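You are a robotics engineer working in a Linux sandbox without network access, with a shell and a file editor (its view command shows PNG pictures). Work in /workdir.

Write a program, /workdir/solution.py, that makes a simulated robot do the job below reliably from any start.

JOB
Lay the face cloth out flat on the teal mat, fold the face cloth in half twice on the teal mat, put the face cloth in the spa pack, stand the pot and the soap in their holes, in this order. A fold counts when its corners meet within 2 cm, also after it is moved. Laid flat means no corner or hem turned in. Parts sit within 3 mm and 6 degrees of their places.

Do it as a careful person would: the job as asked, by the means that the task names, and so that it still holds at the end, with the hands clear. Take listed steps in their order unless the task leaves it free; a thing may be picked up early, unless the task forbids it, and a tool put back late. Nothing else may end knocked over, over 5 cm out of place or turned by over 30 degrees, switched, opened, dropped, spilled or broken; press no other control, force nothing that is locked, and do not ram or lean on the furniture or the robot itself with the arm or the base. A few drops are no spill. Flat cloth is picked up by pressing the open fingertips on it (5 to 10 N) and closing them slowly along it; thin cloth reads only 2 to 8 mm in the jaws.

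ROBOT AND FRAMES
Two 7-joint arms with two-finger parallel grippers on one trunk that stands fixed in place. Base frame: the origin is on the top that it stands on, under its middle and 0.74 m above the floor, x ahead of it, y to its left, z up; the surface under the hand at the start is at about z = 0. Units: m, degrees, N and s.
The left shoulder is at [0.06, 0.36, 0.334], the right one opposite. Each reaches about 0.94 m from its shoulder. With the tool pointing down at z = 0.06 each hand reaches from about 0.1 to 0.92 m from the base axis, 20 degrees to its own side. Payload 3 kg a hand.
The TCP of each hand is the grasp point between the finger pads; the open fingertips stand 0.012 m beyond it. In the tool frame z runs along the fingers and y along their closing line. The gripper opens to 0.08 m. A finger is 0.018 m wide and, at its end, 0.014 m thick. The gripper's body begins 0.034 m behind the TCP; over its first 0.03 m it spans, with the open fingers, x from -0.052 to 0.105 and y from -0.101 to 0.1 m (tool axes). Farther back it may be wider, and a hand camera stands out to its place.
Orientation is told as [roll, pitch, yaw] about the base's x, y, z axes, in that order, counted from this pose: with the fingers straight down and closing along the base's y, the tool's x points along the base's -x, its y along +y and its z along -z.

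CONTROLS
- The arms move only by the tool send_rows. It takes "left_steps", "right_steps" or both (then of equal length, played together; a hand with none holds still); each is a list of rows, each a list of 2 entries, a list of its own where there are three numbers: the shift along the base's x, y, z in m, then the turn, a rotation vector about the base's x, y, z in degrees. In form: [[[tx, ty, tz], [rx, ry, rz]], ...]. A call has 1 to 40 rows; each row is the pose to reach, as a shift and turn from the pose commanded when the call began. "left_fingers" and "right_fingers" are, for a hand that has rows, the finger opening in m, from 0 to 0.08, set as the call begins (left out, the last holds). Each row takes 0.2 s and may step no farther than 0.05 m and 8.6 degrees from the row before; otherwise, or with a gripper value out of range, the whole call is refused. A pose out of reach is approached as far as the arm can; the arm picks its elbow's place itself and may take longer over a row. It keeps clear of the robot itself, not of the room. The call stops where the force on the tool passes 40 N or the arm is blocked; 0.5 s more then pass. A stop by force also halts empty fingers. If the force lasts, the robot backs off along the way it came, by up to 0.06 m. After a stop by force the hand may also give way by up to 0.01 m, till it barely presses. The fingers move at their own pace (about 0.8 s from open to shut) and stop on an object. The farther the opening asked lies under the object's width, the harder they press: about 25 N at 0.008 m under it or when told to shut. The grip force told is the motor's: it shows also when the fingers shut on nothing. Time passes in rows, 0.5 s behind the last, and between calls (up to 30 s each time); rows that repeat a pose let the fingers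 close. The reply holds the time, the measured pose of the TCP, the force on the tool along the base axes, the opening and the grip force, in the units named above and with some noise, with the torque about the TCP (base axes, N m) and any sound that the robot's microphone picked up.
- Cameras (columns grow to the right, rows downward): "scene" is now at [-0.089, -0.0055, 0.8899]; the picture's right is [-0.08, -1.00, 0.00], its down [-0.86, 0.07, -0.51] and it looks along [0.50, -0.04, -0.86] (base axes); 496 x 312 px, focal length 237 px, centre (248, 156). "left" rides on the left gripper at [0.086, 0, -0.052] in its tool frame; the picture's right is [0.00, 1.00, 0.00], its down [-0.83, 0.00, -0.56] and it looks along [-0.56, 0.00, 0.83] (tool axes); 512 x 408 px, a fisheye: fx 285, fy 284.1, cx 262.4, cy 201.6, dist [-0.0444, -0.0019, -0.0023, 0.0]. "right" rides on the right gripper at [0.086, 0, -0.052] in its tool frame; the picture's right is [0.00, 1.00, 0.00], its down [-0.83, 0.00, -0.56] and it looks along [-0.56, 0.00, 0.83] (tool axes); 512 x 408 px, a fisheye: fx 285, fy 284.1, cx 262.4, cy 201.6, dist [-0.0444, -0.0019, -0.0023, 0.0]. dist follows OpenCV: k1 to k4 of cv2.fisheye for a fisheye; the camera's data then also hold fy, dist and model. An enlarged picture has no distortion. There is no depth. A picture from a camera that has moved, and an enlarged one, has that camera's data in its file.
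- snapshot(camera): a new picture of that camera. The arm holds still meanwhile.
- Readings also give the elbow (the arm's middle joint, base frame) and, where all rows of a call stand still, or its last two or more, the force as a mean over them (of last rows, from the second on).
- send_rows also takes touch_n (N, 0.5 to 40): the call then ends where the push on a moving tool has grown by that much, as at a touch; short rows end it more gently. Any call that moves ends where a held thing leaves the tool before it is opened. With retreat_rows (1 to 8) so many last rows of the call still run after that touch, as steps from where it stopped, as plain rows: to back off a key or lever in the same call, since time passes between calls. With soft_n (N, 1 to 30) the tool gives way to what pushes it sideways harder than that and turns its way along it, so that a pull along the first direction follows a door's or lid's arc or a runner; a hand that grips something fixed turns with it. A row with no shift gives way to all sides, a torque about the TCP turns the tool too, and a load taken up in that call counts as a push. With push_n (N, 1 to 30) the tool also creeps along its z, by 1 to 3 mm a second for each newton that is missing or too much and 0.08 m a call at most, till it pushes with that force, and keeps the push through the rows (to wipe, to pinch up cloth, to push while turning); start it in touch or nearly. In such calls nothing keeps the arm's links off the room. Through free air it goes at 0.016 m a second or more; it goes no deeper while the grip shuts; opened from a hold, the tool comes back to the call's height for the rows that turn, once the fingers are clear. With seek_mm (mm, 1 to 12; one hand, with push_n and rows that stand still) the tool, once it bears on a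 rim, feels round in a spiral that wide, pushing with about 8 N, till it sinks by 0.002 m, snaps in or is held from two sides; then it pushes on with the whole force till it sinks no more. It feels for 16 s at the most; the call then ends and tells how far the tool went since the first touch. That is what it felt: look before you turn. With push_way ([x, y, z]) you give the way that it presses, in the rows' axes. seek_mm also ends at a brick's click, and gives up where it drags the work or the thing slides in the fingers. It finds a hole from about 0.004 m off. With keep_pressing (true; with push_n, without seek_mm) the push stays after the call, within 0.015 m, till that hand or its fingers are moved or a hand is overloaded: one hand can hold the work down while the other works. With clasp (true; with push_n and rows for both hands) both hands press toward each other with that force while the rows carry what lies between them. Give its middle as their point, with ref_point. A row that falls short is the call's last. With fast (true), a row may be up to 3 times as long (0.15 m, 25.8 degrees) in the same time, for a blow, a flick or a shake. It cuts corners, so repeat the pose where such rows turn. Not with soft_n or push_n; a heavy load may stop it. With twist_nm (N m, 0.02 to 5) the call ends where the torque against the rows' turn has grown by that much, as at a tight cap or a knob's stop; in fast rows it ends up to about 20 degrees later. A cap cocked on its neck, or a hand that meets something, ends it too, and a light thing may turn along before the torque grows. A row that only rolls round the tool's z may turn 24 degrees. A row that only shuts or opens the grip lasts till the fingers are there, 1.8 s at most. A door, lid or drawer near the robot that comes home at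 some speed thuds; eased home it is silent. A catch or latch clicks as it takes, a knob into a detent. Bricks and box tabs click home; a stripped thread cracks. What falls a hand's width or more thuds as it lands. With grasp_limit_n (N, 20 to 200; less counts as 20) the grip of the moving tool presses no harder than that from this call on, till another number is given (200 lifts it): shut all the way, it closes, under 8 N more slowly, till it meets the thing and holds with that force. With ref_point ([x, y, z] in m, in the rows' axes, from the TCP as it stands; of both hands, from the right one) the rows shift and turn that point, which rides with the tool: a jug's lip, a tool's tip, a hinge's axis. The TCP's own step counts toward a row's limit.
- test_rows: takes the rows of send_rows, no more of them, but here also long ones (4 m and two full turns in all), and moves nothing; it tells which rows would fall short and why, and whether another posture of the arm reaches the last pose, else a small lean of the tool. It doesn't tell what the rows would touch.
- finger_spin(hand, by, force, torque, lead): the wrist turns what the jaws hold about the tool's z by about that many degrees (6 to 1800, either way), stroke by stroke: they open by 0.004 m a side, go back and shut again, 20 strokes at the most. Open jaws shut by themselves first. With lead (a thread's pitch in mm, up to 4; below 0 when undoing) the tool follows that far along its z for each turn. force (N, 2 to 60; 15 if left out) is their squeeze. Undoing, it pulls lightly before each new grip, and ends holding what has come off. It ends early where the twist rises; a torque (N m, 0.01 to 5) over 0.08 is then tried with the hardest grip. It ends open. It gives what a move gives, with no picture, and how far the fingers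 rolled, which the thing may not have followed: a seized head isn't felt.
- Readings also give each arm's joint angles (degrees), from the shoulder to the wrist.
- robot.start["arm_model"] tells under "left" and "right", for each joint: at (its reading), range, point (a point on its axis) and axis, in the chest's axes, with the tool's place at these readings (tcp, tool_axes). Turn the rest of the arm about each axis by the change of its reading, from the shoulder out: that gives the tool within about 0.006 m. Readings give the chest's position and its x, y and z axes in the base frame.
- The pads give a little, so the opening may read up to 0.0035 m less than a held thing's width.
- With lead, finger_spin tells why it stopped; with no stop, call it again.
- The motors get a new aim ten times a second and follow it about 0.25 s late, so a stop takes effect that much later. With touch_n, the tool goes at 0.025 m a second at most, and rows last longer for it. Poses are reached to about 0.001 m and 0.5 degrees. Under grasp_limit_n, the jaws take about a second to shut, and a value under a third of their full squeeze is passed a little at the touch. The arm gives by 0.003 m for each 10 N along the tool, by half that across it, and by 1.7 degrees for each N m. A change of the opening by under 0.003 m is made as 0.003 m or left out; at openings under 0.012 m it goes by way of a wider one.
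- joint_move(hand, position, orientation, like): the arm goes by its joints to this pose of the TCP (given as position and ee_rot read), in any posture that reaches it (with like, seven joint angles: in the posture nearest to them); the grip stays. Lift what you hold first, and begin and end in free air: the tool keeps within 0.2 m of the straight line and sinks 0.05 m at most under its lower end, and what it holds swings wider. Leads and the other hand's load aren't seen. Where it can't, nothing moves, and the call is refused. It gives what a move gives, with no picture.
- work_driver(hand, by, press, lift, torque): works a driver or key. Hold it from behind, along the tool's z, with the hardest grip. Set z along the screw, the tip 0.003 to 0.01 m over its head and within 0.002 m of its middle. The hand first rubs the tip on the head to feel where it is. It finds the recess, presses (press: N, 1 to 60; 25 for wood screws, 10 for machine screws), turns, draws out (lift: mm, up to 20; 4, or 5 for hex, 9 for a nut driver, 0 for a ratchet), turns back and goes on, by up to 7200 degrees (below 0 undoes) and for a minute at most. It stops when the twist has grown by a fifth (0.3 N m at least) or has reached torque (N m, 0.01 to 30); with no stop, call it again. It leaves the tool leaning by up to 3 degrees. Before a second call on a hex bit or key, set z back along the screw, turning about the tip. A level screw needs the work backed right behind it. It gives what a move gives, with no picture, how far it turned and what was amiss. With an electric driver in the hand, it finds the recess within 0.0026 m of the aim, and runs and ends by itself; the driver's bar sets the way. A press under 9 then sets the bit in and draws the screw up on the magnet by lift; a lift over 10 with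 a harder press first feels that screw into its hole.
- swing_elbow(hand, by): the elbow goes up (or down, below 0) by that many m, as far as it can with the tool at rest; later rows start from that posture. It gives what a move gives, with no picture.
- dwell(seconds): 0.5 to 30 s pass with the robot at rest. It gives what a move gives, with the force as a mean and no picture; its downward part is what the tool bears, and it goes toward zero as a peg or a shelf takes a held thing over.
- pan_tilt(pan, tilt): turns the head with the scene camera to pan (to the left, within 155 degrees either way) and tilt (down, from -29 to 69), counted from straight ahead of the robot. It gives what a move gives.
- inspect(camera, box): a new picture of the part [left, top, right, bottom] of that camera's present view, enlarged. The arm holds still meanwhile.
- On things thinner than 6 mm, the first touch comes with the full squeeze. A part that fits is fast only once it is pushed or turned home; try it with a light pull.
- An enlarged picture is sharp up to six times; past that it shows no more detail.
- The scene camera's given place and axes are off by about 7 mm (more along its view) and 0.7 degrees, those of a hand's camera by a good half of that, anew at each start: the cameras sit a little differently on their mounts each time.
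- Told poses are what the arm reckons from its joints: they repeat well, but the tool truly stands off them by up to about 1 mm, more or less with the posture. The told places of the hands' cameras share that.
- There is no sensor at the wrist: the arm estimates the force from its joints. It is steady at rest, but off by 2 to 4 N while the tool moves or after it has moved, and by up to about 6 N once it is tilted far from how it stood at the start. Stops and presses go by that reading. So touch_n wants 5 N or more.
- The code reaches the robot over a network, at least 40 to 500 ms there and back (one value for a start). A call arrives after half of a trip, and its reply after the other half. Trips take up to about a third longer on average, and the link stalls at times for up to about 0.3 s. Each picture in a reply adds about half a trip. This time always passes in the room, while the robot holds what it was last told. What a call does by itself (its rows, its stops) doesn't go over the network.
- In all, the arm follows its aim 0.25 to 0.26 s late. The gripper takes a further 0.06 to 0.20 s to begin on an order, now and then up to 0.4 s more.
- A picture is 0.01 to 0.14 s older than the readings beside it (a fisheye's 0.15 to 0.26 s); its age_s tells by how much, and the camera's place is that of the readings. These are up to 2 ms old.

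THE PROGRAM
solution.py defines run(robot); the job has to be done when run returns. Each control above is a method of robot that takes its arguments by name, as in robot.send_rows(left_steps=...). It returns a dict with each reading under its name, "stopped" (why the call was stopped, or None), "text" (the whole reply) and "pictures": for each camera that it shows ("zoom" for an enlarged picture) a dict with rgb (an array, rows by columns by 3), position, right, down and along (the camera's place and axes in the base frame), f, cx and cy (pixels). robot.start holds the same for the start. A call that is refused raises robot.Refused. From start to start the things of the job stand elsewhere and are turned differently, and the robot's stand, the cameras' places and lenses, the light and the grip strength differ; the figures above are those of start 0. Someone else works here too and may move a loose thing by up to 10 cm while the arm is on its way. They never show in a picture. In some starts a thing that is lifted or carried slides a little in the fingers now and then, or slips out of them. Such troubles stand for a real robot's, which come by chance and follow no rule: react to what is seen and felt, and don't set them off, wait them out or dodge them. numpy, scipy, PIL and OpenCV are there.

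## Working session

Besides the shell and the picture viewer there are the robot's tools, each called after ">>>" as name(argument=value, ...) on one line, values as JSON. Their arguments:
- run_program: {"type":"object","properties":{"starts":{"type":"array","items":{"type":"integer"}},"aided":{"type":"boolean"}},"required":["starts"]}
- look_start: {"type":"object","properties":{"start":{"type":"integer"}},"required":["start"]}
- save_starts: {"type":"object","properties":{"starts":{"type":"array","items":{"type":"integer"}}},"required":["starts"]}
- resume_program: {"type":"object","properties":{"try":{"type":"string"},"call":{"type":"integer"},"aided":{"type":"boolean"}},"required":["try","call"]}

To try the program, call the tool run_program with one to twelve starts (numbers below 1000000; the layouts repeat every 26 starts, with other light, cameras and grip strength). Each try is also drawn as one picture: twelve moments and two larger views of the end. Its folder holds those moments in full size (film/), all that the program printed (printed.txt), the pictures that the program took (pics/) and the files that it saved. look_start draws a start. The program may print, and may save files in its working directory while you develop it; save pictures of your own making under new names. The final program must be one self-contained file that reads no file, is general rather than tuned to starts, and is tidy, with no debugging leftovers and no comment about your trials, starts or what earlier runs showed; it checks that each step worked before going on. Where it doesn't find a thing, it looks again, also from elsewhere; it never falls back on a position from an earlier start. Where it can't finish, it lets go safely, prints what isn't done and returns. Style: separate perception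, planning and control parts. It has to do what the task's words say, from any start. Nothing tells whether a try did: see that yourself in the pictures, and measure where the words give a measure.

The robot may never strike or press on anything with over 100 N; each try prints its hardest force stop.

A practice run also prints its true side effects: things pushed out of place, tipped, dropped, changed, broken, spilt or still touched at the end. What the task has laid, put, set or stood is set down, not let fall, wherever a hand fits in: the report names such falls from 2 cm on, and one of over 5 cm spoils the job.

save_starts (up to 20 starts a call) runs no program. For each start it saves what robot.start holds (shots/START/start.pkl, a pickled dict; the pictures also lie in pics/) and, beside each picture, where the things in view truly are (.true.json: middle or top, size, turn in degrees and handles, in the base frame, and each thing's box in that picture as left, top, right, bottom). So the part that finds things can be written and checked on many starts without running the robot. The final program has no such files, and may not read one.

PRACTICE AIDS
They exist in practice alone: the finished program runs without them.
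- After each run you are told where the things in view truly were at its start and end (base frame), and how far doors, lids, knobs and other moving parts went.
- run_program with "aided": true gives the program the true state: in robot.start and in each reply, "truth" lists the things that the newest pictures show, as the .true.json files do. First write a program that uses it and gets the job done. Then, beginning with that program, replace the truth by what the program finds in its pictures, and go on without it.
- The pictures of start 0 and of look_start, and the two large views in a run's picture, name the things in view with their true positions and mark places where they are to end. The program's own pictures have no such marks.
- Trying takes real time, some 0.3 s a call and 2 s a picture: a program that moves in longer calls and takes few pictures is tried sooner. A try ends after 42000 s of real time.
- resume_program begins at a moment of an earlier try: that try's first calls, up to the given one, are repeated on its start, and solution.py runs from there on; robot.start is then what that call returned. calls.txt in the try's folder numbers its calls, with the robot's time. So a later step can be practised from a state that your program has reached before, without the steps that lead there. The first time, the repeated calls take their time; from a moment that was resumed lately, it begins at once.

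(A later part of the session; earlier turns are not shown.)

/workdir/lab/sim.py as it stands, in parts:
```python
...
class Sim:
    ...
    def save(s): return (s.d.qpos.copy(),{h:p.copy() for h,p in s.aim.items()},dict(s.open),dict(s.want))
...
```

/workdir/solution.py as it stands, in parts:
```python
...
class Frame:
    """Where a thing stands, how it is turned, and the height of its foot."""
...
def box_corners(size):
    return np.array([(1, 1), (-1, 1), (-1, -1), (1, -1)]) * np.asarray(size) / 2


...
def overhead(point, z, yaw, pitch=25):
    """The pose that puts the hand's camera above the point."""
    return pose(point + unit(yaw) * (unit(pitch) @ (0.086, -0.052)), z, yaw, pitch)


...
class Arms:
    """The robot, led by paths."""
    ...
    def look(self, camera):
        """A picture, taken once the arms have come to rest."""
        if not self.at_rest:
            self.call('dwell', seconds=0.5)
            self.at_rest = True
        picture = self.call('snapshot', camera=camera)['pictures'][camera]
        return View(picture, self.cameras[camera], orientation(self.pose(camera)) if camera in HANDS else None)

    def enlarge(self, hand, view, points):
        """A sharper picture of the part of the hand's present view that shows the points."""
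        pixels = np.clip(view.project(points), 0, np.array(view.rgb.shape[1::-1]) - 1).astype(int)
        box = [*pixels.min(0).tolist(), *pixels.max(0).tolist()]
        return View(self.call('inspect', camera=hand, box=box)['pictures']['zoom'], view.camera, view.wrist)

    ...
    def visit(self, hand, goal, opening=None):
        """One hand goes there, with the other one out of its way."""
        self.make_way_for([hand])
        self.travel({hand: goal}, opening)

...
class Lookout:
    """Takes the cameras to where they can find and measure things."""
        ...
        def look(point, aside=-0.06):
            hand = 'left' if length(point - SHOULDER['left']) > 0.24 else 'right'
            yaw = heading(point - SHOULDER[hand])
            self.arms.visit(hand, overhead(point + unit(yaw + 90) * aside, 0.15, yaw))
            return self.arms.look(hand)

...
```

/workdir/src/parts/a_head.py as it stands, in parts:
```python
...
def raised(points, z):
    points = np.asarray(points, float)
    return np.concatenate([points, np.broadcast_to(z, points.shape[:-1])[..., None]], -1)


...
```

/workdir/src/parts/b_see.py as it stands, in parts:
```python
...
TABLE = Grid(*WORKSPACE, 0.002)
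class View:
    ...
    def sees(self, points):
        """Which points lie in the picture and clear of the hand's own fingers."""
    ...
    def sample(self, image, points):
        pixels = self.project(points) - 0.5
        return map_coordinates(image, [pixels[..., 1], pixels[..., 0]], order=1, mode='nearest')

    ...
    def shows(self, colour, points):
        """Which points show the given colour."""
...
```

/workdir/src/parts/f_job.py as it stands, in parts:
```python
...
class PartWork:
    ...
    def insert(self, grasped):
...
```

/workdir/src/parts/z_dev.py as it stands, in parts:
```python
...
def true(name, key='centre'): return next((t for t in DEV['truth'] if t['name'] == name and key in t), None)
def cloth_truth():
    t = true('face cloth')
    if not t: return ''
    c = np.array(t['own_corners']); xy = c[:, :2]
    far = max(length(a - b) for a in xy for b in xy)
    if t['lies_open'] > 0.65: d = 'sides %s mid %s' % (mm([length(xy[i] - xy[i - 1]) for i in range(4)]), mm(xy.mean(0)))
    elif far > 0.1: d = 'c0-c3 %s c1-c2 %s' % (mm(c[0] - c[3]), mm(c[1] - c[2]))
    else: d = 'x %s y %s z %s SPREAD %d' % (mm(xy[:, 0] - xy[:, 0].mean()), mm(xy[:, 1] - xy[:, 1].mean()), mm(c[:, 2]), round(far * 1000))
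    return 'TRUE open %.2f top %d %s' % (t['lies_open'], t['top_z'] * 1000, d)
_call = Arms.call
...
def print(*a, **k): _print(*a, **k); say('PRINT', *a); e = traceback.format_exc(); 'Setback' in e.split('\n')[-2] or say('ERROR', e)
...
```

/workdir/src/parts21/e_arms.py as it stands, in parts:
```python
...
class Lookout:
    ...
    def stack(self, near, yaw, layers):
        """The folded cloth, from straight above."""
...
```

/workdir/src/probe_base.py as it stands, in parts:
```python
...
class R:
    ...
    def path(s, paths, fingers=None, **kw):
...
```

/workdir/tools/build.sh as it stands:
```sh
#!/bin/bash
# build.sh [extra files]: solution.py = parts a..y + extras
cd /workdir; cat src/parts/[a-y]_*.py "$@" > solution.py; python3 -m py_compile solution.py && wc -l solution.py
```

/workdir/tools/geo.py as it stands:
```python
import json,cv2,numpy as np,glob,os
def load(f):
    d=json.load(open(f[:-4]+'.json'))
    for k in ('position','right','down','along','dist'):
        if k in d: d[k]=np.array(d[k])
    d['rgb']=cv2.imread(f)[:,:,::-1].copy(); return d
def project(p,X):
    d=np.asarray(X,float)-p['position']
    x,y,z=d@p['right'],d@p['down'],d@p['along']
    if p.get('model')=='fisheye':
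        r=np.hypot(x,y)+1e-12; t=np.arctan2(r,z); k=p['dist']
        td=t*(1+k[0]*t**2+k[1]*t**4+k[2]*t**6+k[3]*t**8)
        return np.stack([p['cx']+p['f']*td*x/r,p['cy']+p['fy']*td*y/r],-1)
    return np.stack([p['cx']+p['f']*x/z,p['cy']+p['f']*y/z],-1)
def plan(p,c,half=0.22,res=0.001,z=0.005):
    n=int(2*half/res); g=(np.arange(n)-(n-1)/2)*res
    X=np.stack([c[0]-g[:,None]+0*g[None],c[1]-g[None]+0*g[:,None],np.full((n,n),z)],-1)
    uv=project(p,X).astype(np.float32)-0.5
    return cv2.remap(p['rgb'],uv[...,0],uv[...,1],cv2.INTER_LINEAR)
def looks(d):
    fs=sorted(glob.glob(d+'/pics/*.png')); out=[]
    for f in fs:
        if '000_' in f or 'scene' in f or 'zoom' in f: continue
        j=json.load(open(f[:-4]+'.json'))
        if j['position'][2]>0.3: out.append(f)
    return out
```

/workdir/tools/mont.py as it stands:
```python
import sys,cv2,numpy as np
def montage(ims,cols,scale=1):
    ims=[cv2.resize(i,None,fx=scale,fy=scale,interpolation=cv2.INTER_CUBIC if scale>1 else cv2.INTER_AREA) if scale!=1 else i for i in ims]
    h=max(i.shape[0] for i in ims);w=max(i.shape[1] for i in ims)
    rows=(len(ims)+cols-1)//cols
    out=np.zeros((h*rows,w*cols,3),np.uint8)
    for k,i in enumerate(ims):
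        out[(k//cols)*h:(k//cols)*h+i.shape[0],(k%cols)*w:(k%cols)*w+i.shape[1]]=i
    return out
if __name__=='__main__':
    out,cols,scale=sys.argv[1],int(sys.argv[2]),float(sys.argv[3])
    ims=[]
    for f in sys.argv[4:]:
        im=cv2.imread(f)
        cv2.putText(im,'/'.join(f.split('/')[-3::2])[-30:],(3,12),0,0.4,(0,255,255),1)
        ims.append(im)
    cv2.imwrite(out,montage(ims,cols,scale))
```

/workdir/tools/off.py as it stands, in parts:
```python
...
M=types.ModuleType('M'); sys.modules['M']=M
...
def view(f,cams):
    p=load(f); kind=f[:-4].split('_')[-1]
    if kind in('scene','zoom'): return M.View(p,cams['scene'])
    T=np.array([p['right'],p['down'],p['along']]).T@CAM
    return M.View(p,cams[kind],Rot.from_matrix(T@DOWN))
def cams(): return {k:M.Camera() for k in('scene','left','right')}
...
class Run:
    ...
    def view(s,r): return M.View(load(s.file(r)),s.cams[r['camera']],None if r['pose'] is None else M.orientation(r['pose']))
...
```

```bash
cd /workdir; grep -v "gather\|carried\|LAY\|stack" runs/038_start218/log.txt | cut -c1-260 | sed 's/corners \[/[/; s/TRUE open/T/' | head -150
```

```text
   0    0.0 >> survey
  13   12.5 mat [499.7, -9.8] 0.1 z0.0 {'name': 'teal mat', 'top': [0.5, -0.01, 0.0], 'size': [0.39, 0.39], 'yaw': 90.0}
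  18   25.2 pack [559.9, 341.2] 86.2 z0.0 TRUE [562, 343] 86.0 tilt 0 foot 0.0
  18   25.2 >> lay_from_tray
  23   33.5 tray [336.7, -282.4] 55.5 z0.0 True TRUE [337, -284] 54.0 tilt 0 foot 0.0
  31   56.7 tray [315.9, -328.3] 55.5 z0.0 True TRUE [316, -328] 55.0 tilt 0 foot 0.0
  40   74.3 pinch l [275, -243, 21] w3.9 g36
  49   89.0 pinch r [396, -328, 26] w5.5 g36
  52   96.2 stretched 248
  64  114.3 cloth area 0.849 [([625, -158], 91), ([628, 137], 79), ([359, 150], 79), ([362, -151], 86)]  T 0.89 top 33 sides [238, 298, 262, 286] mid [487, -10]
  64  114.3 >> lay_again
  69  125.4 pinch l [381, 133, 16] w4.3 g36 r [384, -134, 16] w3.5 g32
  77  137.7 cloth area 0.707 [([647, -161], 90), ([651, -50], 88), ([652, -43], 65), ([651, 35], 18), ([611, 1], 158), ([596, -5], 70), ([568, -7], 121), ([519, 17], 102), ([491, 17], 88), ([447, 15], 21), ([466, 17], 66), ([499, 47], 35), ([474, 77], 
  77  137.7 >> lay_again
  82  148.7 pinch l [632, -141, 16] w3.1 g36 r [363, -136, 16] w4.3 g31
  95  171.3 cloth area 0.925 [([636, -158], 84), ([635, 140], 92), ([352, 141], 85), ([351, -163], 76)]  T 1.00 top 7 sides [301, 298, 297, 300] mid [502, -10]
  95  171.3 >> lay_again
 102  187.3 pinch l [375, 125, 16] w6.6 g4 r [375, -144, 16] w3.5 g33
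 115  208.0 cloth area 0.925 [([626, -147], 82), ([627, 157], 82), ([337, 144], 93), ([342, -154], 75)]  T 1.00 top 8 sides [298, 297, 303, 299] mid [489, 0]
 115  208.0 >> lay_again
 122  223.9 pinch l [606, 140, 16] w6.2 g4 r [606, -130, 18] w4.7 g9
 135  244.9 cloth area 0.926 [([650, -156], 80), ([650, 145], 90), ([368, 142], 91), ([366, -161], 77)]  T 1.00 top 8 sides [303, 298, 300, 300] mid [516, -8]
 135  244.9 >> lay_again
 140  255.6 pinch l [391, 125, 16] w3.9 g36 r [388, -141, 16] w3.5 g36
 153  277.0 cloth area 0.917 [([626, -146], 84), ([626, 157], 84), ([336, 138], 91), ([345, -160], 68)]  T 1.00 top 9 sides [296, 292, 303, 300] mid [490, -3]
 153  277.0 >> lay_again
 160  293.6 pinch l [606, 141, 16] w4.3 g36 r [606, -129, 17] w5.9 g4
 173  315.5 cloth area 0.926 [([649, -155], 80), ([649, 149], 84), ([365, 138], 88), ([366, -164], 77)]  T 1.00 top 8 sides [302, 298, 299, 300] mid [516, -8]
 173  315.5 >> lay_again
 180  332.0 pinch l [388, 121, 16] w3.9 g32 r [386, -144, 16] w4.3 g35
 193  352.9 cloth area 0.907 [([618, -154], 84), ([618, 150], 86), ([334, 136], 90), ([333, -158], 69)]  T 1.00 top 11 sides [292, 287, 302, 300] mid [482, -6]
 193  352.9 >> lay_again
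 200  370.0 pinch l [597, 133, 16] w3.5 g32 r [598, -136, 17] w5.1 g11
 213  392.0 cloth area 0.897 [([647, -150], 84), ([648, 143], 89), ([376, 145], 90), ([365, -155], 76)]  T 0.97 top 28 sides [301, 300, 284, 297] mid [521, -6]
 213  392.0 >> lay_again
 220  408.8 pinch l [399, 128, 16] w6.6 g5 r [388, -137, 17] w5.1 g25
 233  430.2 cloth area 0.928 [([628, -144], 82), ([628, 161], 86), ([337, 147], 89), ([342, -151], 73)]  T 1.00 top 7 sides [297, 296, 301, 298] mid [489, 3]
 233  430.2 >> lay_again
 240  447.2 pinch l [607, 145, 16] w5.5 g8 r [608, -125, 17] w5.9 g5
 253  470.8 cloth area 0.911 [([645, -155], 83), ([646, 143], 90), ([366, 138], 91), ([367, -164], 75)]  T 0.99 top 25 sides [302, 299, 289, 300] mid [517, -10]
 253  470.8 >> lay_again
 260  487.5 pinch l [626, 127, 16] w5.9 g3 r [625, -138, 17] w3.9 g34
 273  510.4 cloth area 0.877 [([649, -160], 73), ([651, 153], 80), ([381, 140], 90), ([382, -164], 74)]  T 0.91 top 20 sides [302, 246, 298, 244] mid [506, -8]
 273  510.4 >> lay_again
 280  526.9 pinch l [404, 123, 16] w5.5 g8 r [404, -142, 17] w4.3 g32
 288  540.4 cloth area 0.109 [([518, -140], -1), ([490, -110], 49), ([430, -80], 99), ([410, -51], 115), ([387, -28], 38), ([341, -73], 46), ([359, -66], -21), ([341, -88], 137), ([337, -157], 83)]  T 1.00 top 9 sides [294, 291, 300, 300] mid [
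 288  540.4 >> draw_out
 294  553.4 pinch r [490, -123, 16] w4.3 g32
 294  553.4 >> drape
 301  567.1 cloth area 0.248 [([389, -96], 74), ([587, -7], 127), ([601, 42], 95), ([514, 101], 121), ([450, 60], 19), ([338, -14], 81)]  T 0.36 top 46 c0-c3 [-195, -126, 1] c1-c2 [-107, -14, -5]
 301  567.1 >> lay_again
 314  594.6 pinch l [563, 16, 21] w7.4 g30 r [374, -17, 22] w6.6 g7
 316  601.5 stretched 258
 328  619.2 cloth area 0.612 [([483, -171], 78), ([564, 122], 94), ([363, 175], 105), ([326, 101], 124), ([341, -87], 116)]  T 0.65 top 36 c0-c3 [-84, -290, 6] c1-c2 [30, -177, -1]
 328  619.2 >> lay_again
 335  635.7 pinch l [540, 112, 16] w4.3 g28 r [470, -144, 17] w4.7 g10
 348  657.2 cloth area 0.915 [([634, -152], 74), ([636, 148], 92), ([365, 166], 87), ([354, -137], 83)]  T 1.00 top 8 sides [298, 292, 302, 300] mid [509, 4]
 348  657.2 >> lay_again
 353  668.5 pinch l [386, 149, 16] w3.9 g31 r [376, -123, 16] w2.7 g28
 366  690.0 cloth area 0.917 [([617, -143], 81), ([619, 157], 90), ([334, 149], 87), ([345, -145], 92)]  T 1.00 top 9 sides [301, 300, 294, 292] mid [488, 2]
 366  690.0 >> lay_again
 371  702.3 pinch l [356, 135, 16] w3.9 g34 r [366, -129, 16] w3.9 g36
 384  724.7 cloth area 0.912 [([620, -164], 79), ([620, 137], 90), ([340, 145], 78), ([336, -149], 87)]  T 1.00 top 9 sides [302, 301, 293, 293] mid [489, -11]
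 384  724.7 >> lay_again
 391  741.2 pinch l [599, 121, 16] w3.9 g34 r [599, -145, 17] w5.9 g6
 404  764.4 cloth area 0.925 [([653, -153], 73), ([652, 146], 97), ([377, 160], 89), ([372, -142], 90)]  T 1.00 top 8 sides [294, 296, 302, 299] mid [524, 1]
 404  764.4 >> lay_again
 409  777.1 pinch l [399, 142, 16] w4.3 g26 r [394, -125, 16] w3.9 g36
 422  800.9 cloth area 0.916 [([617, -161], 76), ([618, 139], 97), ([338, 148], 82), ([335, -146], 89)]  T 1.00 top 9 sides [301, 299, 293, 292] mid [486, -7]
 422  800.9 >> lay_again
 429  817.6 pinch l [597, 122, 16] w5.1 g10 r [596, -142, 16] w3.5 g36
 433  828.2 PRINT Not done: lay out, fold and stow the cloth (out of time) Not done: stand the pot in its hole Not done: stand the soap in its hole
 433  828.2 ERROR Traceback (most recent call last):
  File "solution.py", line 1783, in work_through
    step()
    ~~~~^^
  File "solution.py", line 1620, in carry_out
    outline, corners = self.flatten(trouble and self.lookout.cloth(self.site)[0])
                       ~~~~~~~~~~~~^^^^^^^^^^^^^^^^^^^^^^^^^^^^^^^^^^^^^^^^^^^^^^
  File "solution.py", line 1843, in g
    r = f(self, *a, **k)
  File "solution.py", line 1539, in flatten
    outline = self.lookout.cloth(self.site)[0]
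              ~~~~~~~~~~~~~~~~~~^^^^^^^^^^^
  File "solution.py", line 1942, in cloth
    if self.arms.state['t'] > 800 and DEV['tag'] != 'fold_once': raise Late('out of time')
                                                                 ^^^^^^^^^^^^^^^^^^^^^^^^^
<run_path>.Late: out of time

 433  828.2 >> restore_tray
 437  835.8 tray [315.9, -326.3] 55.5 z0.0 False TRUE [316, -328] 55.0 tilt 0 foot 0.0
 445  860.5 tray [340.7, -284.4] 55.5 z0.0 False TRUE [341, -284] 56.0 tilt 0 foot 0.0
 446  864.1 END real 5681 s
```

```bash
cd /workdir; awk '$1>=337' runs/038_start211/log.txt | cut -c1-220; echo; awk '$1>=275 && $1<=360' runs/038_start208/log.txt | cut -c1-200
```

```text
 337  678.5 RES seated pot True TRUE [636, 444] 80.0 tilt 0 foot 0.008 [ 0.5 -0. ]
 337  678.5 SETBACK the soap does not sit in its hole
 340  683.9 pack [578.4, 342.2] 87.5 z0.0 TRUE [579, 343] 87.0 tilt 0 foot 0.0
 346  692.4 soap [369.0, 351.1] -65.6 z4.4 TRUE [370, 351] 114.0 tilt 0 foot 0.0
 349  696.6 hole [579.5, 342.5] 87.3 z0.0  TRUE [579, 343] 87.0 tilt 0 foot 0.0
 350  696.6 >> pick
 357  707.9 felt False 27.4 torque [0.35, 0.25, 0.08]
 360  711.4 held [1.7 0.3] tcp [368.1, 350.4, 27.4, 24.4] TRUE [370, 351] 114.0 tilt 0 foot 0.0
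 360  711.4 >> insert
 361  715.1 carried l w32.6 g18
 363  716.6 held [2.2 0.2] tcp [549.3, 448.1, 73.8, -2.6] TRUE [550, 448] 87.0 tilt 0 foot 0.046
 365  720.3 felt True 49.3 torque [-0.14, 0.21, -0.05]
 366  724.4    TXT send_rows the left tool went since the first touch: [-0.001, -0.0008, -0.0138]
 366  724.4    TXT send_rows stopped in row 3 (left hand): it sank and bears again, or is held from two sides; the commanded pose is now the measured one
 367  725.5 felt False 35.1 torque [0.06, 0.27, 0.0]
 368  726.7    TXT send_rows stopped in row 1 (left hand): the force on the tool passed its limit at 40 N (the readings are from after the stop); the commanded pose is now the measured one
 368  726.7 SETBACK stopped in row 1 (left hand): the force on the tool passed its limit at 40 N (the readings are from after the stop); the commanded pose is now the measured one
 371  730.7 pack [578.8, 341.6] 87.5 z0.0 TRUE [579, 343] 87.0 tilt 0 foot 0.0
 381  743.4 soap [547.7, 446.1] 87.7 z13.5 TRUE [548, 446] 87.0 tilt 0 foot 0.008
 381  743.4 >> is_seated
 386  751.7 felt True 47.3 torque [0.0, 0.14, 0.09]
 387  753.0 RES seated soap True TRUE [548, 446] 87.0 tilt 0 foot 0.008 [-2.1  0.3]
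 387  753.0 >> restore_tray
 391  761.7 tray [469.4, -329.9] 129.0 z0.0 False TRUE [469, -332] 129.0 tilt 0 foot 0.0
 399  787.8 tray [410.1, -250.8] 129.0 z0.0 False TRUE [408, -251] 129.0 tilt 0 foot 0.0
 400  792.2 END real 4723 s

 275  555.3 GAP 14.7 heights [5.5, 11.2, 17.8]
 275  555.3 RES ACCEPTED TRUE [579, 244] 85.0 tilt 0 foot 0.0
 275  555.3 SETBACK the pot does not sit in its hole
 278  561.3 pack [579.3, 244.9] 85.3 z0.0 TRUE [579, 244] 85.0 tilt 0 foot 0.0
 285  571.1 soap [374.9, 302.9] 14.1 z1.3 TRUE [375, 302] 14.0 tilt 0 foot 0.0
 292  579.7 pot [403.1, 187.2] -45.0 z2.5 TRUE [403, 186] 102.0 tilt 0 foot 0.0
 295  584.7 hole [580.6, 245.2] 85.3 z0.0  TRUE [579, 244] 85.0 tilt 0 foot 0.0
 296  584.7 >> pick
 303  595.9 felt False 27.0 torque [0.04, -0.02, -0.03]
 306  598.9 held [1.  1.4] tcp [404.9, 187.7, 27.3, -94.9] TRUE [405, 186] 101.0 tilt 0 foot 0.0
 306  598.9 >> insert
 307  604.8 carried l w33.4 g22
 309  606.1 held [0.3 1.4] tcp [640.0, 343.8, 73.2, -94.5] TRUE [640, 342] 102.0 tilt 0 foot 0.046
 311  609.9 felt True 47.6 torque [0.34, -0.05, 0.1]
 312  628.0    TXT send_rows the left tool went since the first touch: [-0.0003, -0.0058, -0.0012]
 313  629.3 felt True 34.2 torque [0.28, -0.02, 0.08]
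 315  632.4 >> is_seated
 320  641.1 felt True 52.3 torque [0.15, 0.05, 0.15]
 321  642.4 RES seated pot True TRUE [640, 337] 101.0 tilt 0 foot 0.008 [ 0.6 -0.3]
 321  642.4 SETBACK the soap does not sit in its hole
 324  647.8 pack [580.6, 237.7] 85.7 z0.0 TRUE [581, 237] 86.0 tilt 0 foot 0.0
 330  656.9 soap [374.5, 302.8] 14.5 z0.9 TRUE [375, 302] 14.0 tilt 0 foot 0.0
 333  660.8 hole [581.6, 237.3] 85.6 z0.0  TRUE [581, 237] 86.0 tilt 0 foot 0.0
 334  660.8 >> pick
 341  672.2 felt False 27.6 torque [-0.04, -0.07, -0.02]
 344  675.5 held [0.5 1.1] tcp [375.6, 303.0, 27.7, -76.0] TRUE [376, 302] 14.0 tilt 0 foot 0.0
 344  675.5 >> insert
 345  680.3 carried l w32.5 g22
 347  681.7 held [-0.1  0.7] tcp [553.8, 343.0, 74.0, -4.5] TRUE [555, 343] 85.0 tilt 1 foot 0.046
 349  685.2 felt True 49.0 torque [0.26, -0.16, -0.06]
 350  703.2    TXT send_rows the left tool went since the first touch: [0.0045, -0.0038, -0.0015]
 351  704.7 felt True 35.3 torque [-0.42, 0.06, 0.06]
 353  707.6 >> is_seated
 358  715.3 felt True 47.2 torque [0.06, -0.12, -0.05]
 359  716.6 RES seated soap True TRUE [559, 338] 86.0 tilt 0 foot 0.008 [-1.4 -1.8]
 359  716.6 >> restore_tray
```

```bash
cd /workdir; python3 - <<'EOF'
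import pickle,glob,numpy as np
np.set_printoptions(precision=3,suppress=True,linewidth=200)
for d in sorted(glob.glob('runs/038_*')+glob.glob('runs/037_*')):
    R=pickle.load(open(d+'/rec.pkl','rb'))
    print(d[-12:],*['%s cast %s mount %s'%(k[0],c,np.round(m*1000,1)) for k,(c,m) in R['cams'].items() if k!='scene'])
R=pickle.load(open('runs/038_start218/rec.pkl','rb'))
for r in R['rec']:
    if 50<r['n']<120 or 280<r['n']<290: print(r['n'],round(r['t'],1),r['camera'],r['pose'])
EOF
```

```text
037_start182 l cast [-0.019 -0.019] mount [-5.9 -4.9 16.4 -0.7 -6.   1.5] r cast [-0.04  -0.008] mount [-1.5 -6.9 -1.3  9.1 -4.   8.2]
037_start183 l cast [-0.034 -0.036] mount [-1.2 -2.4  3.3 -4.6 -4.4 -5.5] r cast [-0.035 -0.029] mount [-7.7 -2.9 16.2  1.5 -6.9 -3.2]
037_start184 l cast [-0.018 -0.062] mount [ -4.8   0.4   3.4  -4.3 -13.1  -4.7] r cast [-0.019 -0.056] mount [ 0.2  5.5  9.4 -0.  -4.5 -1.9]
037_start185 l cast [ 0.03  -0.099] mount [ 0.3  6.1 11.5 -0.5 -2.9 -3.9] r cast [ 0.016 -0.094] mount [ 1.3  0.7  1.8 -4.1 -2.6 -4.2]
037_start186 l cast [ 0.037 -0.11 ] mount [-1.7  1.   2.7 -7.6 -7.8 -8.1] r cast [ 0.006 -0.067] mount [ 1.5  0.9 -3.2 -5.9 -0.9 -1.1]
037_start187 l cast [ 0.058 -0.064] mount [-1.2  0.6  5.7 -0.1 -1.8 -2.5] r cast [ 0.036 -0.038] mount [-0.2  3.5  4.3  1.8  3.1 -2.3]
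037_start188 l cast [-0.005 -0.001] mount [ -4.5  -2.7   4.9   0.2 -10.9   0.6] r cast [-0.006  0.006] mount [ 2.3 -1.6 -7.3 -2.4 -1.1 -1.8]
037_start189 l cast [-0.012 -0.037] mount [-0.7 -1.1 -0.1 -2.3 -5.8  5.7] r cast [-0.01  -0.041] mount [-3.7  4.5 -5.1 -6.6  3.   1.3]
037_start190 l cast [ 0.043 -0.089] mount [ 2.5 -1.5  1.3  7.2 -3.6  3.2] r cast [ 0.024 -0.088] mount [-8.   1.   7.   3.4  1.6 15.6]
037_start191 l cast [ 0.056 -0.073] mount [-2.2 -0.5  2.7 -0.7 -8.4 -1.9] r cast [ 0.025 -0.05 ] mount [ 0.4 -1.7  1.9 -0.8 -0.  -6.2]
037_start192 l cast [ 0.017 -0.044] mount [-0.2 -0.5 -5.  -4.2  4.2 -6.1] r cast [ 0.018 -0.031] mount [-2.6  1.7  0.4  4.7  0.3 -1.3]
037_start194 l cast [ 0.083 -0.17 ] mount [-1.1 -3.8 -2.7 -5.3 -8.5 -1.1] r cast [ 0.04  -0.131] mount [-0.9  4.1 -0.6 -6.8 -6.4  1.9]
038_start208 l cast [ 0.017 -0.07 ] mount [ 1.2 -1.   3.1 -0.8 -4.4 -0.1] r cast [ 0.017 -0.077] mount [-5.5  3.6  6.6  0.7 -5.9  1.5]
038_start209 l cast [ 0.076 -0.109] mount [-0.6  0.3  4.4 -7.9 -5.4 -3.5] r cast [ 0.057 -0.087] mount [-5.3 -0.4  2.   1.   4.1 -2. ]
038_start210 l cast [ 0.09  -0.112] mount [-0.9 -1.   7.6  0.2  3.8  5.5] r cast [ 0.062 -0.101] mount [-2.6 -2.9  1.5  4.9 -2.1 -0.5]
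038_start211 l cast [ 0.009 -0.06 ] mount [-0.8 -1.1 -0.1  0.6 -2.5  2.3] r cast [-0.061 -0.042] mount [ 6.5  2.9 -7.   4.5  0.7  2.3]
038_start212 l cast [-0.003 -0.031] mount [ -3.    3.7   3.2  -8.9  -5.6 -14.6] r cast [-0.029 -0.029] mount [ 2.   2.5 -0.1  2.7 -8.3 -3.6]
038_start213 l cast [ 0.073 -0.117] mount [-2.8 -1.   1.9 -2.4 -6.9  9.3] r cast [ 0.036 -0.077] mount [-7.9 -1.1  8.  -4.1 -2.2 15.7]
038_start214 l cast [ 0.017 -0.024] mount [-1.8 -1.3  8.3 -3.3 -3.9 -0.7] r cast [ 0.017 -0.055] mount [-4.2  1.9  6.7 -3.9 -2.4 -0.4]
038_start215 l cast [-0.029 -0.01 ] mount [-1.2 -0.1 -7.3  9.1  4.2 -5.4] r cast [-0.026 -0.024] mount [-2.9 -2.8  0.9  4.7 -6.6  0.1]
038_start216 l cast [ 0.02  -0.087] mount [-1.6  1.3  4.  -4.8  3.8 -6.4] r cast [ 0.036 -0.093] mount [-1.5  3.6  6.8  1.6 -1.6 -5.1]
038_start217 l cast [ 0.015 -0.081] mount [-3.8  1.1  2.5  2.8 -3.6  1.2] r cast [ 0.062 -0.105] mount [-4.1  0.1  0.   4.3  1.3 -3.7]
038_start218 l cast [-0.015 -0.013] mount [ 1.1 -0.9 -5.2 -3.2 -3.8 -0.2] r cast [-0.003 -0.027] mount [-2.3 -0.3  3.8 -1.  -9.9 -2.9]
038_start220 l cast [ 0.008 -0.044] mount [-0.8 -2.9 -2.7  2.1 -2.  -6.9] r cast [-0.018 -0.046] mount [  0.5   4.5  -3.8   2.2  -9.2 -12.2]
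58 106.1 left [  0.5     0.142   0.29  -89.9     0.      0.1  ]
59 106.1 right [ 0.5   -0.148  0.29  89.8   -0.2    0.1  ]
60 106.1 scene None
64 114.3 left [ 0.519 -0.002  0.3   -0.    25.    -0.2  ]
76 137.7 left [  0.5     0.141   0.29  -90.      0.2    -0.2  ]
77 137.7 right [ 0.5   -0.149  0.291 89.6   -0.1    0.2  ]
89 162.9 left [  0.5     0.141   0.29  -90.3     0.2     0.1  ]
90 162.9 right [ 0.499 -0.148  0.29  90.1   -0.1    0.1  ]
91 162.9 scene None
95 171.3 left [ 0.529 -0.003  0.301  0.3   25.1    0.1  ]
109 199.7 left [  0.5     0.141   0.29  -89.9     0.2     0.1  ]
110 199.7 right [ 0.499 -0.149  0.29  89.9    0.1   -0.1  ]
111 199.7 scene None
115 208.0 left [ 0.518  0.007  0.3   -0.2   25.     0.   ]
287 540.4 left [  0.499   0.141   0.29  -90.1     0.      0.2  ]
288 540.4 right [ 0.5   -0.149  0.29  89.8    0.3    0.2  ]
```

View /workdir/runs/038_start218/film.png

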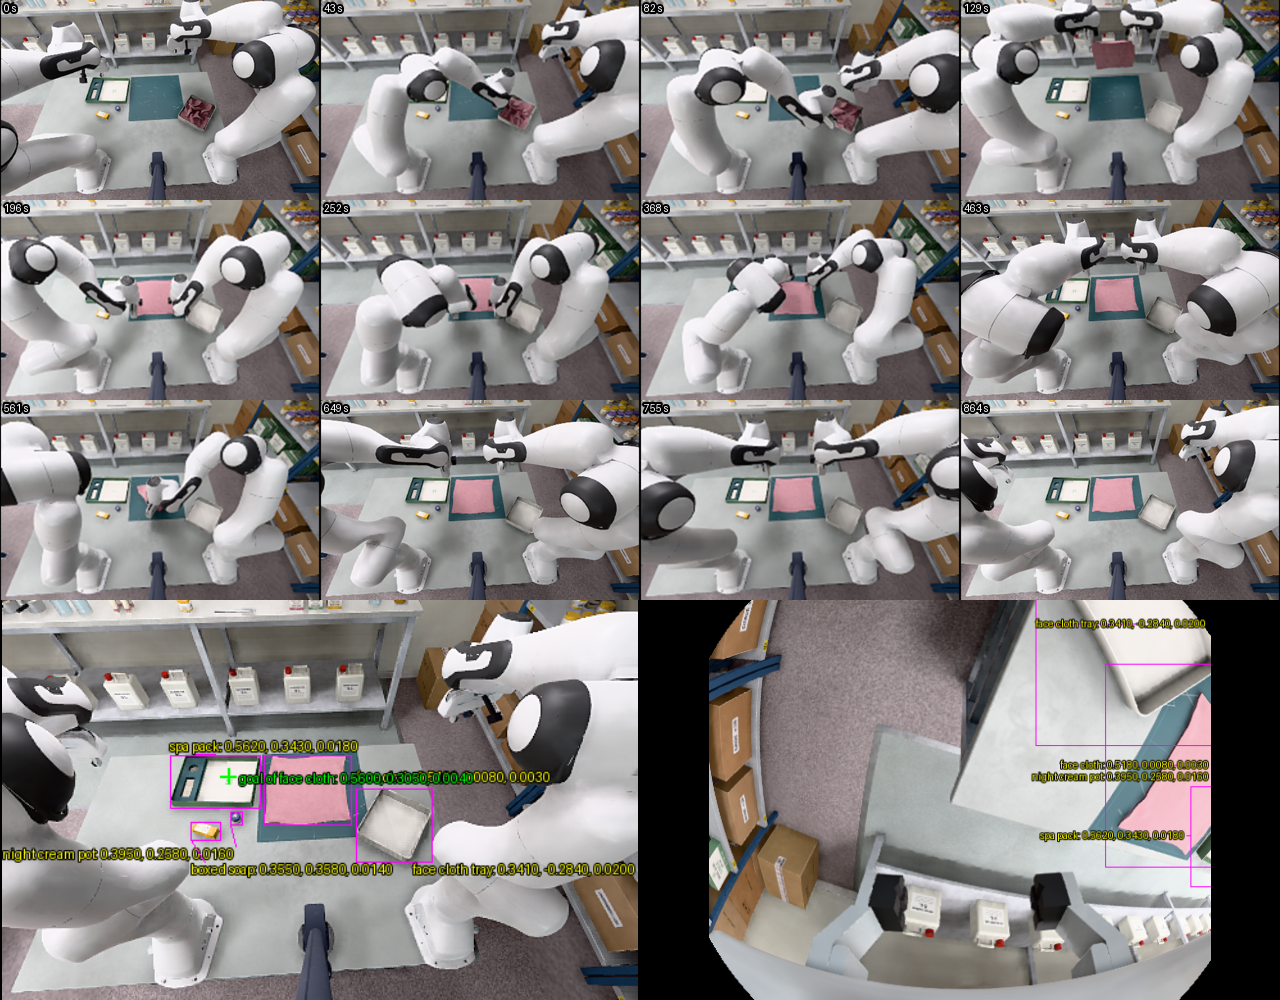

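>>> save_starts(starts=[218])

```text
shots/218: start.pkl, pics/000_scene.true.json, pics/000_right.true.json, pics/000_left.true.json
```

```bash
cd /workdir; python3 - <<'EOF'
import cv2,numpy as np
ims=[cv2.imread('shots/218/pics/000_%s.png'%k) for k in('left','right','scene')]
ims[2]=cv2.copyMakeBorder(ims[2],0,408-312,0,16,0)
cv2.imwrite('view/m.png',np.hstack(ims))
for im in ims: print(np.percentile(im.reshape(-1,3),[50,90,99],axis=0))
EOF
sed -n 50,96p runs/038_start218/calls.txt | tr '\n' ';'
```

```text
[[160. 164. 161.]
 [237. 239. 239.]
 [246. 248. 250.]]
[[204. 196. 194.]
 [255. 255. 255.]
 [255. 255. 255.]]
[[113. 111. 114.]
 [216. 216. 215.]
 [255. 255. 255.]]
50 90.2 s send_rows;51 94.3 s send_rows;52 96.2 s send_rows;53 97.5 s send_rows;54 100.9 s send_rows;55 103.1 s send_rows;56 104.9 s send_rows;57 106.1 s dwell;58 106.2 s snapshot;59 106.4 s snapshot;60 106.9 s snapshot;61 109.5 s send_rows;62 113.2 s send_rows;63 114.3 s dwell;64 114.4 s snapshot;65 114.9 s test_rows;66 118.9 s send_rows;67 121.9 s send_rows;68 123.2 s send_rows;69 125.4 s send_rows;70 128.9 s send_rows;71 129.7 s send_rows;72 133.1 s send_rows;73 134.4 s send_rows;74 136.6 s send_rows;75 137.7 s dwell;76 137.8 s snapshot;77 138.1 s snapshot;78 138.8 s test_rows;79 142.2 s send_rows;80 145.3 s send_rows;81 146.5 s send_rows;82 148.7 s send_rows;83 153.5 s send_rows;84 154.4 s send_rows;85 157.9 s send_rows;86 159.6 s send_rows;87 161.7 s send_rows;88 162.9 s dwell;89 163.0 s snapshot;90 163.2 s snapshot;91 163.8 s snapshot;92 166.5 s send_rows;93 170.1 s send_rows;94 171.3 s dwell;95 171.4 s snapshot;96 171.8 s test_rows;
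```

View /workdir/view/m.png

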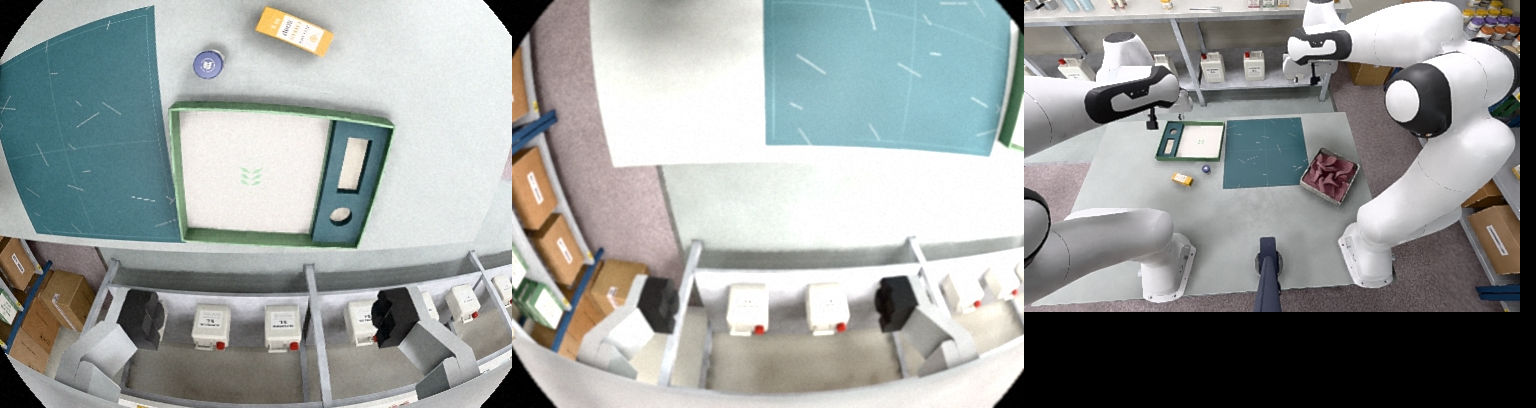

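>>> save_starts(starts=[234,235,236,237,238,239,240,241,242,243,244,245,246,260,261,262,263,264,265,266])

```text
shots/234: start.pkl, pics/000_scene.true.json, pics/000_right.true.json, pics/000_left.true.json
shots/235: start.pkl, pics/000_scene.true.json, pics/000_right.true.json, pics/000_left.true.json
shots/236: start.pkl, pics/000_scene.true.json, pics/000_right.true.json, pics/000_left.true.json
shots/237: start.pkl, pics/000_scene.true.json, pics/000_right.true.json, pics/000_left.true.json
shots/238: start.pkl, pics/000_scene.true.json, pics/000_right.true.json, pics/000_left.true.json
shots/239: start.pkl, pics/000_scene.true.json, pics/000_right.true.json, pics/000_left.true.json
shots/240: start.pkl, pics/000_scene.true.json, pics/000_right.true.json, pics/000_left.true.json
shots/241: start.pkl, pics/000_scene.true.json, pics/000_right.true.json, pics/000_left.true.json
shots/242: start.pkl, pics/000_scene.true.json, pics/000_right.true.json, pics/000_left.true.json
shots/243: start.pkl, pics/000_scene.true.json, pics/000_right.true.json, pics/000_left.true.json
shots/244: start.pkl, pics/000_scene.true.json, pics/000_right.true.json, pics/000_left.true.json
shots/245: start.pkl, pics/000_scene.true.json, pics/000_right.true.json, pics/000_left.true.json
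shots/246: start.pkl, pics/000_scene.true.json, pics/000_right.true.json, pics/000_left.true.json
shots/260: start.pkl, pics/000_scene.true.json, pics/000_right.true.json, pics/000_left.true.json
shots/261: start.pkl, pics/000_scene.true.json, pics/000_right.true.json, pics/000_left.true.json
shots/262: start.pkl, pics/000_scene.true.json, pics/000_right.true.json, pics/000_left.true.json
shots/263: start.pkl, pics/000_scene.true.json, pics/000_right.true.json, pics/000_left.true.json
shots/264: start.pkl, pics/000_scene.true.json, pics/000_right.true.json, pics/000_left.true.json
shots/265: start.pkl, pics/000_scene.true.json, pics/000_right.true.json, pics/000_left.true.json
shots/266: start.pkl, pics/000_scene.true.json, pics/000_right.true.json, pics/000_left.true.json
```

>>> save_starts(starts=[267,268,269,270,271,272,286,287,288,289,290,291,292,293,294,295,296,297,298,312])

```text
shots/267: start.pkl, pics/000_scene.true.json, pics/000_right.true.json, pics/000_left.true.json
shots/268: start.pkl, pics/000_scene.true.json, pics/000_right.true.json, pics/000_left.true.json
shots/269: start.pkl, pics/000_scene.true.json, pics/000_right.true.json, pics/000_left.true.json
shots/270: start.pkl, pics/000_scene.true.json, pics/000_right.true.json, pics/000_left.true.json
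shots/271: start.pkl, pics/000_scene.true.json, pics/000_right.true.json, pics/000_left.true.json
shots/272: start.pkl, pics/000_scene.true.json, pics/000_right.true.json, pics/000_left.true.json
shots/286: start.pkl, pics/000_scene.true.json, pics/000_right.true.json, pics/000_left.true.json
shots/287: start.pkl, pics/000_scene.true.json, pics/000_right.true.json, pics/000_left.true.json
shots/288: start.pkl, pics/000_scene.true.json, pics/000_right.true.json, pics/000_left.true.json
shots/289: start.pkl, pics/000_scene.true.json, pics/000_right.true.json, pics/000_left.true.json
shots/290: start.pkl, pics/000_scene.true.json, pics/000_right.true.json, pics/000_left.true.json
shots/291: start.pkl, pics/000_scene.true.json, pics/000_right.true.json, pics/000_left.true.json
shots/292: start.pkl, pics/000_scene.true.json, pics/000_right.true.json, pics/000_left.true.json
shots/293: start.pkl, pics/000_scene.true.json, pics/000_right.true.json, pics/000_left.true.json
shots/294: start.pkl, pics/000_scene.true.json, pics/000_right.true.json, pics/000_left.true.json
shots/295: start.pkl, pics/000_scene.true.json, pics/000_right.true.json, pics/000_left.true.json
shots/296: start.pkl, pics/000_scene.true.json, pics/000_right.true.json, pics/000_left.true.json
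shots/297: start.pkl, pics/000_scene.true.json, pics/000_right.true.json, pics/000_left.true.json
shots/298: start.pkl, pics/000_scene.true.json, pics/000_right.true.json, pics/000_left.true.json
shots/312: start.pkl, pics/000_scene.true.json, pics/000_right.true.json, pics/000_left.true.json
```

>>> save_starts(starts=[313,314,315,316,317,318,319,320,321,322,323,324,338,339,340,341,342,343,344,345])

```text
shots/313: start.pkl, pics/000_scene.true.json, pics/000_right.true.json, pics/000_left.true.json
shots/314: start.pkl, pics/000_scene.true.json, pics/000_right.true.json, pics/000_left.true.json
shots/315: start.pkl, pics/000_scene.true.json, pics/000_right.true.json, pics/000_left.true.json
shots/316: start.pkl, pics/000_scene.true.json, pics/000_right.true.json, pics/000_left.true.json
shots/317: start.pkl, pics/000_scene.true.json, pics/000_right.true.json, pics/000_left.true.json
shots/318: start.pkl, pics/000_scene.true.json, pics/000_right.true.json, pics/000_left.true.json
shots/319: start.pkl, pics/000_scene.true.json, pics/000_right.true.json, pics/000_left.true.json
shots/320: start.pkl, pics/000_scene.true.json, pics/000_right.true.json, pics/000_left.true.json
shots/321: start.pkl, pics/000_scene.true.json, pics/000_right.true.json, pics/000_left.true.json
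shots/322: start.pkl, pics/000_scene.true.json, pics/000_right.true.json, pics/000_left.true.json
shots/323: start.pkl, pics/000_scene.true.json, pics/000_right.true.json, pics/000_left.true.json
shots/324: start.pkl, pics/000_scene.true.json, pics/000_right.true.json, pics/000_left.true.json
shots/338: start.pkl, pics/000_scene.true.json, pics/000_right.true.json, pics/000_left.true.json
shots/339: start.pkl, pics/000_scene.true.json, pics/000_right.true.json, pics/000_left.true.json
shots/340: start.pkl, pics/000_scene.true.json, pics/000_right.true.json, pics/000_left.true.json
shots/341: start.pkl, pics/000_scene.true.json, pics/000_right.true.json, pics/000_left.true.json
shots/342: start.pkl, pics/000_scene.true.json, pics/000_right.true.json, pics/000_left.true.json
shots/343: start.pkl, pics/000_scene.true.json, pics/000_right.true.json, pics/000_left.true.json
shots/344: start.pkl, pics/000_scene.true.json, pics/000_right.true.json, pics/000_left.true.json
shots/345: start.pkl, pics/000_scene.true.json, pics/000_right.true.json, pics/000_left.true.json
```

>>> save_starts(starts=[208,209,210,211,212,213,214,215,216,217,220,188,346,347,348,349,350,364,365,366])

```text
shots/208: start.pkl, pics/000_scene.true.json, pics/000_right.true.json, pics/000_left.true.json
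shots/209: start.pkl, pics/000_scene.true.json, pics/000_right.true.json, pics/000_left.true.json
shots/210: start.pkl, pics/000_scene.true.json, pics/000_right.true.json, pics/000_left.true.json
shots/211: start.pkl, pics/000_scene.true.json, pics/000_right.true.json, pics/000_left.true.json
shots/212: start.pkl, pics/000_scene.true.json, pics/000_right.true.json, pics/000_left.true.json
shots/213: start.pkl, pics/000_scene.true.json, pics/000_right.true.json, pics/000_left.true.json
shots/214: start.pkl, pics/000_scene.true.json, pics/000_right.true.json, pics/000_left.true.json
shots/215: start.pkl, pics/000_scene.true.json, pics/000_right.true.json, pics/000_left.true.json
shots/216: start.pkl, pics/000_scene.true.json, pics/000_right.true.json, pics/000_left.true.json
shots/217: start.pkl, pics/000_scene.true.json, pics/000_right.true.json, pics/000_left.true.json
shots/220: start.pkl, pics/000_scene.true.json, pics/000_right.true.json, pics/000_left.true.json
shots/188: start.pkl, pics/000_scene.true.json, pics/000_right.true.json, pics/000_left.true.json
shots/346: start.pkl, pics/000_scene.true.json, pics/000_right.true.json, pics/000_left.true.json
shots/347: start.pkl, pics/000_scene.true.json, pics/000_right.true.json, pics/000_left.true.json
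shots/348: start.pkl, pics/000_scene.true.json, pics/000_right.true.json, pics/000_left.true.json
shots/349: start.pkl, pics/000_scene.true.json, pics/000_right.true.json, pics/000_left.true.json
shots/350: start.pkl, pics/000_scene.true.json, pics/000_right.true.json, pics/000_left.true.json
shots/364: start.pkl, pics/000_scene.true.json, pics/000_right.true.json, pics/000_left.true.json
shots/365: start.pkl, pics/000_scene.true.json, pics/000_right.true.json, pics/000_left.true.json
shots/366: start.pkl, pics/000_scene.true.json, pics/000_right.true.json, pics/000_left.true.json
```

```bash
cd /workdir; cat > tools/expo.py <<'EOF'
import sys; sys.path.insert(0,'/workdir/tools')
from off import *
rows=[]
for d in sorted(glob.glob('/workdir/shots/*'),key=lambda d:int(d.split('/')[-1])):
    s=int(d.split('/')[-1]); C=cams(); T=json.load(open(d+'/pics/000_scene.true.json'))['things']; mat=next(t for t in T if t['name']=='teal mat')['top']; out=[s]
    for k in('left','right','scene'):
        v=view(d+'/pics/000_%s.png'%k,C); P=M.raised(M.TABLE.xy[::3,::3].reshape(-1,2),0); P=P[v.sees(P)]
        rgb=np.stack([v.sample(v.rgb[...,i],P) for i in range(3)],-1); onmat=(np.abs(P[:,:2]-mat[:2])<0.17).all(1)
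        off=(np.abs(P[:,:2]-mat[:2])>0.22).any(1)&v.shows('grey',P)
        out+=[np.median(rgb[onmat,1]) if onmat.sum()>30 else np.nan,np.median(rgb[off,1]) if off.sum()>30 else np.nan]
    rows.append(out)
R=np.array(rows); np.save('/workdir/view/expo.npy',R); np.set_printoptions(suppress=True,precision=0,linewidth=200)
print('mat/table green: left, right, scene'); print(np.nanpercentile(R[:,1:],[0,5,25,50,75,90,95,100],axis=0))
for c,n in((1,'left'),(3,'right'),(5,'scene')):
    o=R[np.argsort(np.nan_to_num(R[:,c],nan=np.nanmedian(R[:,c])))]; print(n,'darkest',[(int(r[0]),int(r[c]),int(np.nan_to_num(r[c+1]))) for r in o[:6]],'\n  brightest',[(int(r[0]),int(r[c]),int(np.nan_to_num(r[c+1]))) for r in o[-12:]])
print(R[[i for i,r in enumerate(R) if 188<=r[0]<=220]])
EOF
python3 tools/expo.py
```

```text
mat/table green: left, right, scene
[[ 75. 162.  83. 110.  83. 138.]
 [ 83. 173. 108. 150.  89. 144.]
 [ 96. 192. 120. 172. 105. 165.]
 [103. 204. 133. 186. 114. 177.]
 [115. 222. 142. 199. 120. 185.]
 [120. 232. 150. 211. 126. 191.]
 [124. 235. 154. 213. 128. 196.]
 [130. 248. 194. 226. 136. 210.]]
left darkest [(238, 74, 165), (220, 79, 165), (244, 81, 173), (341, 82, 173), (237, 83, 171), (315, 83, 164)] 
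  brightest [(316, 118, 243), (9, 119, 216), (235, 120, 229), (340, 121, 236), (317, 122, 232), (217, 123, 234), (12, 123, 230), (295, 123, 227), (287, 125, 225), (213, 128, 234), (2, 129, 247), (338, 130, 248)]
right darkest [(298, 82, 110), (210, 94, 150), (318, 99, 138), (321, 101, 140), (341, 105, 151), (297, 108, 151)] 
  brightest [(263, 146, 193), (261, 147, 212), (188, 151, 211), (246, 152, 211), (338, 153, 207), (8, 153, 198), (339, 154, 220), (216, 154, 212), (295, 155, 226), (313, 156, 220), (348, 165, 214), (218, 193, 221)]
scene darkest [(341, 82, 138), (315, 86, 138), (220, 87, 142), (320, 87, 142), (215, 87, 144), (210, 88, 154)] 
  brightest [(9, 125, 191), (366, 125, 191), (2, 126, 187), (235, 126, 186), (242, 127, 189), (338, 127, 197), (345, 128, 187), (214, 128, 196), (262, 130, 206), (348, 133, 207), (295, 134, 210), (213, 136, 194)]
[[188. 118. 219. 152. 211. 119. 179.]
 [208.  99. 193. 115. 168. 106. 172.]
 [209.  96. 198. 129. 171. 116. 174.]
 [210.  88. 179.  94. 151.  89. 155.]
 [211.  93. 198. 130. 180. 106. 165.]
 [212.  98. 204. 131. 168. 111. 166.]
 [213. 128. 235. 135. 187. 136. 195.]
 [214.  99. 188. 136. 194. 128. 196.]
 [215. 115. 225. 137. 187.  88. 145.]
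 [216.  95. 187. 155. 213. 110. 172.]
 [217. 123. 234. 137. 191. 124. 189.]
 [218. 115. 233. 194. 222. 111. 177.]
 [220.  79. 165. 119. 175.  87. 143.]]
```

```bash
cd /workdir; cp solution.py src/built38.py; cat > src/xprobe.py <<'EOF'


def run(robot):
    arms = Arms(robot)
    lookout = Lookout(arms)
    lookout.mat = Frame(np.array([0.5, -0.01]))
    for camera in ('left', 'right', 'scene'):
        arms.look(camera)
    for hand, yaw, tip in (('right', 90, np.array([0.35, -0.16])), ('left', -90, np.array([0.35, 0.14]))):
        arms.visit(hand, overhead(tip, 0.15, yaw, 20))
        view = arms.look(hand)
        arms.enlarge(hand, view, raised(tip + box_corners((0.08, 0.08)), 0.005))
    arms.visit('right', overhead(np.array([0.42, 0.2]), 0.2, 90))
    arms.look('right')
    arms.visit('right', overhead(np.array([0.32, -0.33]), 0.25, 90))
    arms.look('right')
    arms.visit('left', overhead(np.array([0.56, -0.01]), 0.3, 0))
    arms.look('left')
EOF
tools/build.sh src/xprobe.py
```

```text
1816 solution.py
```

>>> resume_program(try="038_start218", call=88, aided=true)

```text
start 218: the program ran to its end; ended at 203 s after 24 calls; force stops 0; side effects: none; picture: runs/044_start218/film.png
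truly, at the start (base frame, m): face cloth middle [0.335, -0.284, 0.018], its own corners [[0.204, -0.298, 0.016], [0.357, -0.409, 0.007], [0.454, -0.292, 0.007], [0.309, -0.153, 0.011]], 40% lying open; teal mat top [0.5, -0.01, 0.0], turned 90.0 degrees; spa pack top [0.56, 0.305, 0.004], turned 86.0 degrees; spa pack middle [0.562, 0.343, 0.018], turned 86.0 degrees; night cream pot middle [0.395, 0.258, 0.016], turned 79.0 degrees; boxed soap middle [0.355, 0.358, 0.014], turned -21.0 degrees; face cloth tray middle [0.337, -0.284, 0.02], turned 54.0 degrees
truly, at the end (base frame, m): face cloth middle [0.504, -0.005, 0.003], its own corners [[0.351, -0.161, 0.003], [0.649, -0.159, 0.003], [0.655, 0.138, 0.003], [0.355, 0.14, 0.005]], 100% lying open; teal mat top [0.5, -0.01, 0.0], turned 90.0 degrees; spa pack top [0.56, 0.305, 0.004], turned 86.0 degrees; spa pack middle [0.562, 0.343, 0.018], turned 86.0 degrees; night cream pot middle [0.395, 0.258, 0.016], turned 79.0 degrees; boxed soap middle [0.355, 0.358, 0.014], turned -21.0 degrees; face cloth tray middle [0.316, -0.328, 0.02], turned 55.0 degrees
```

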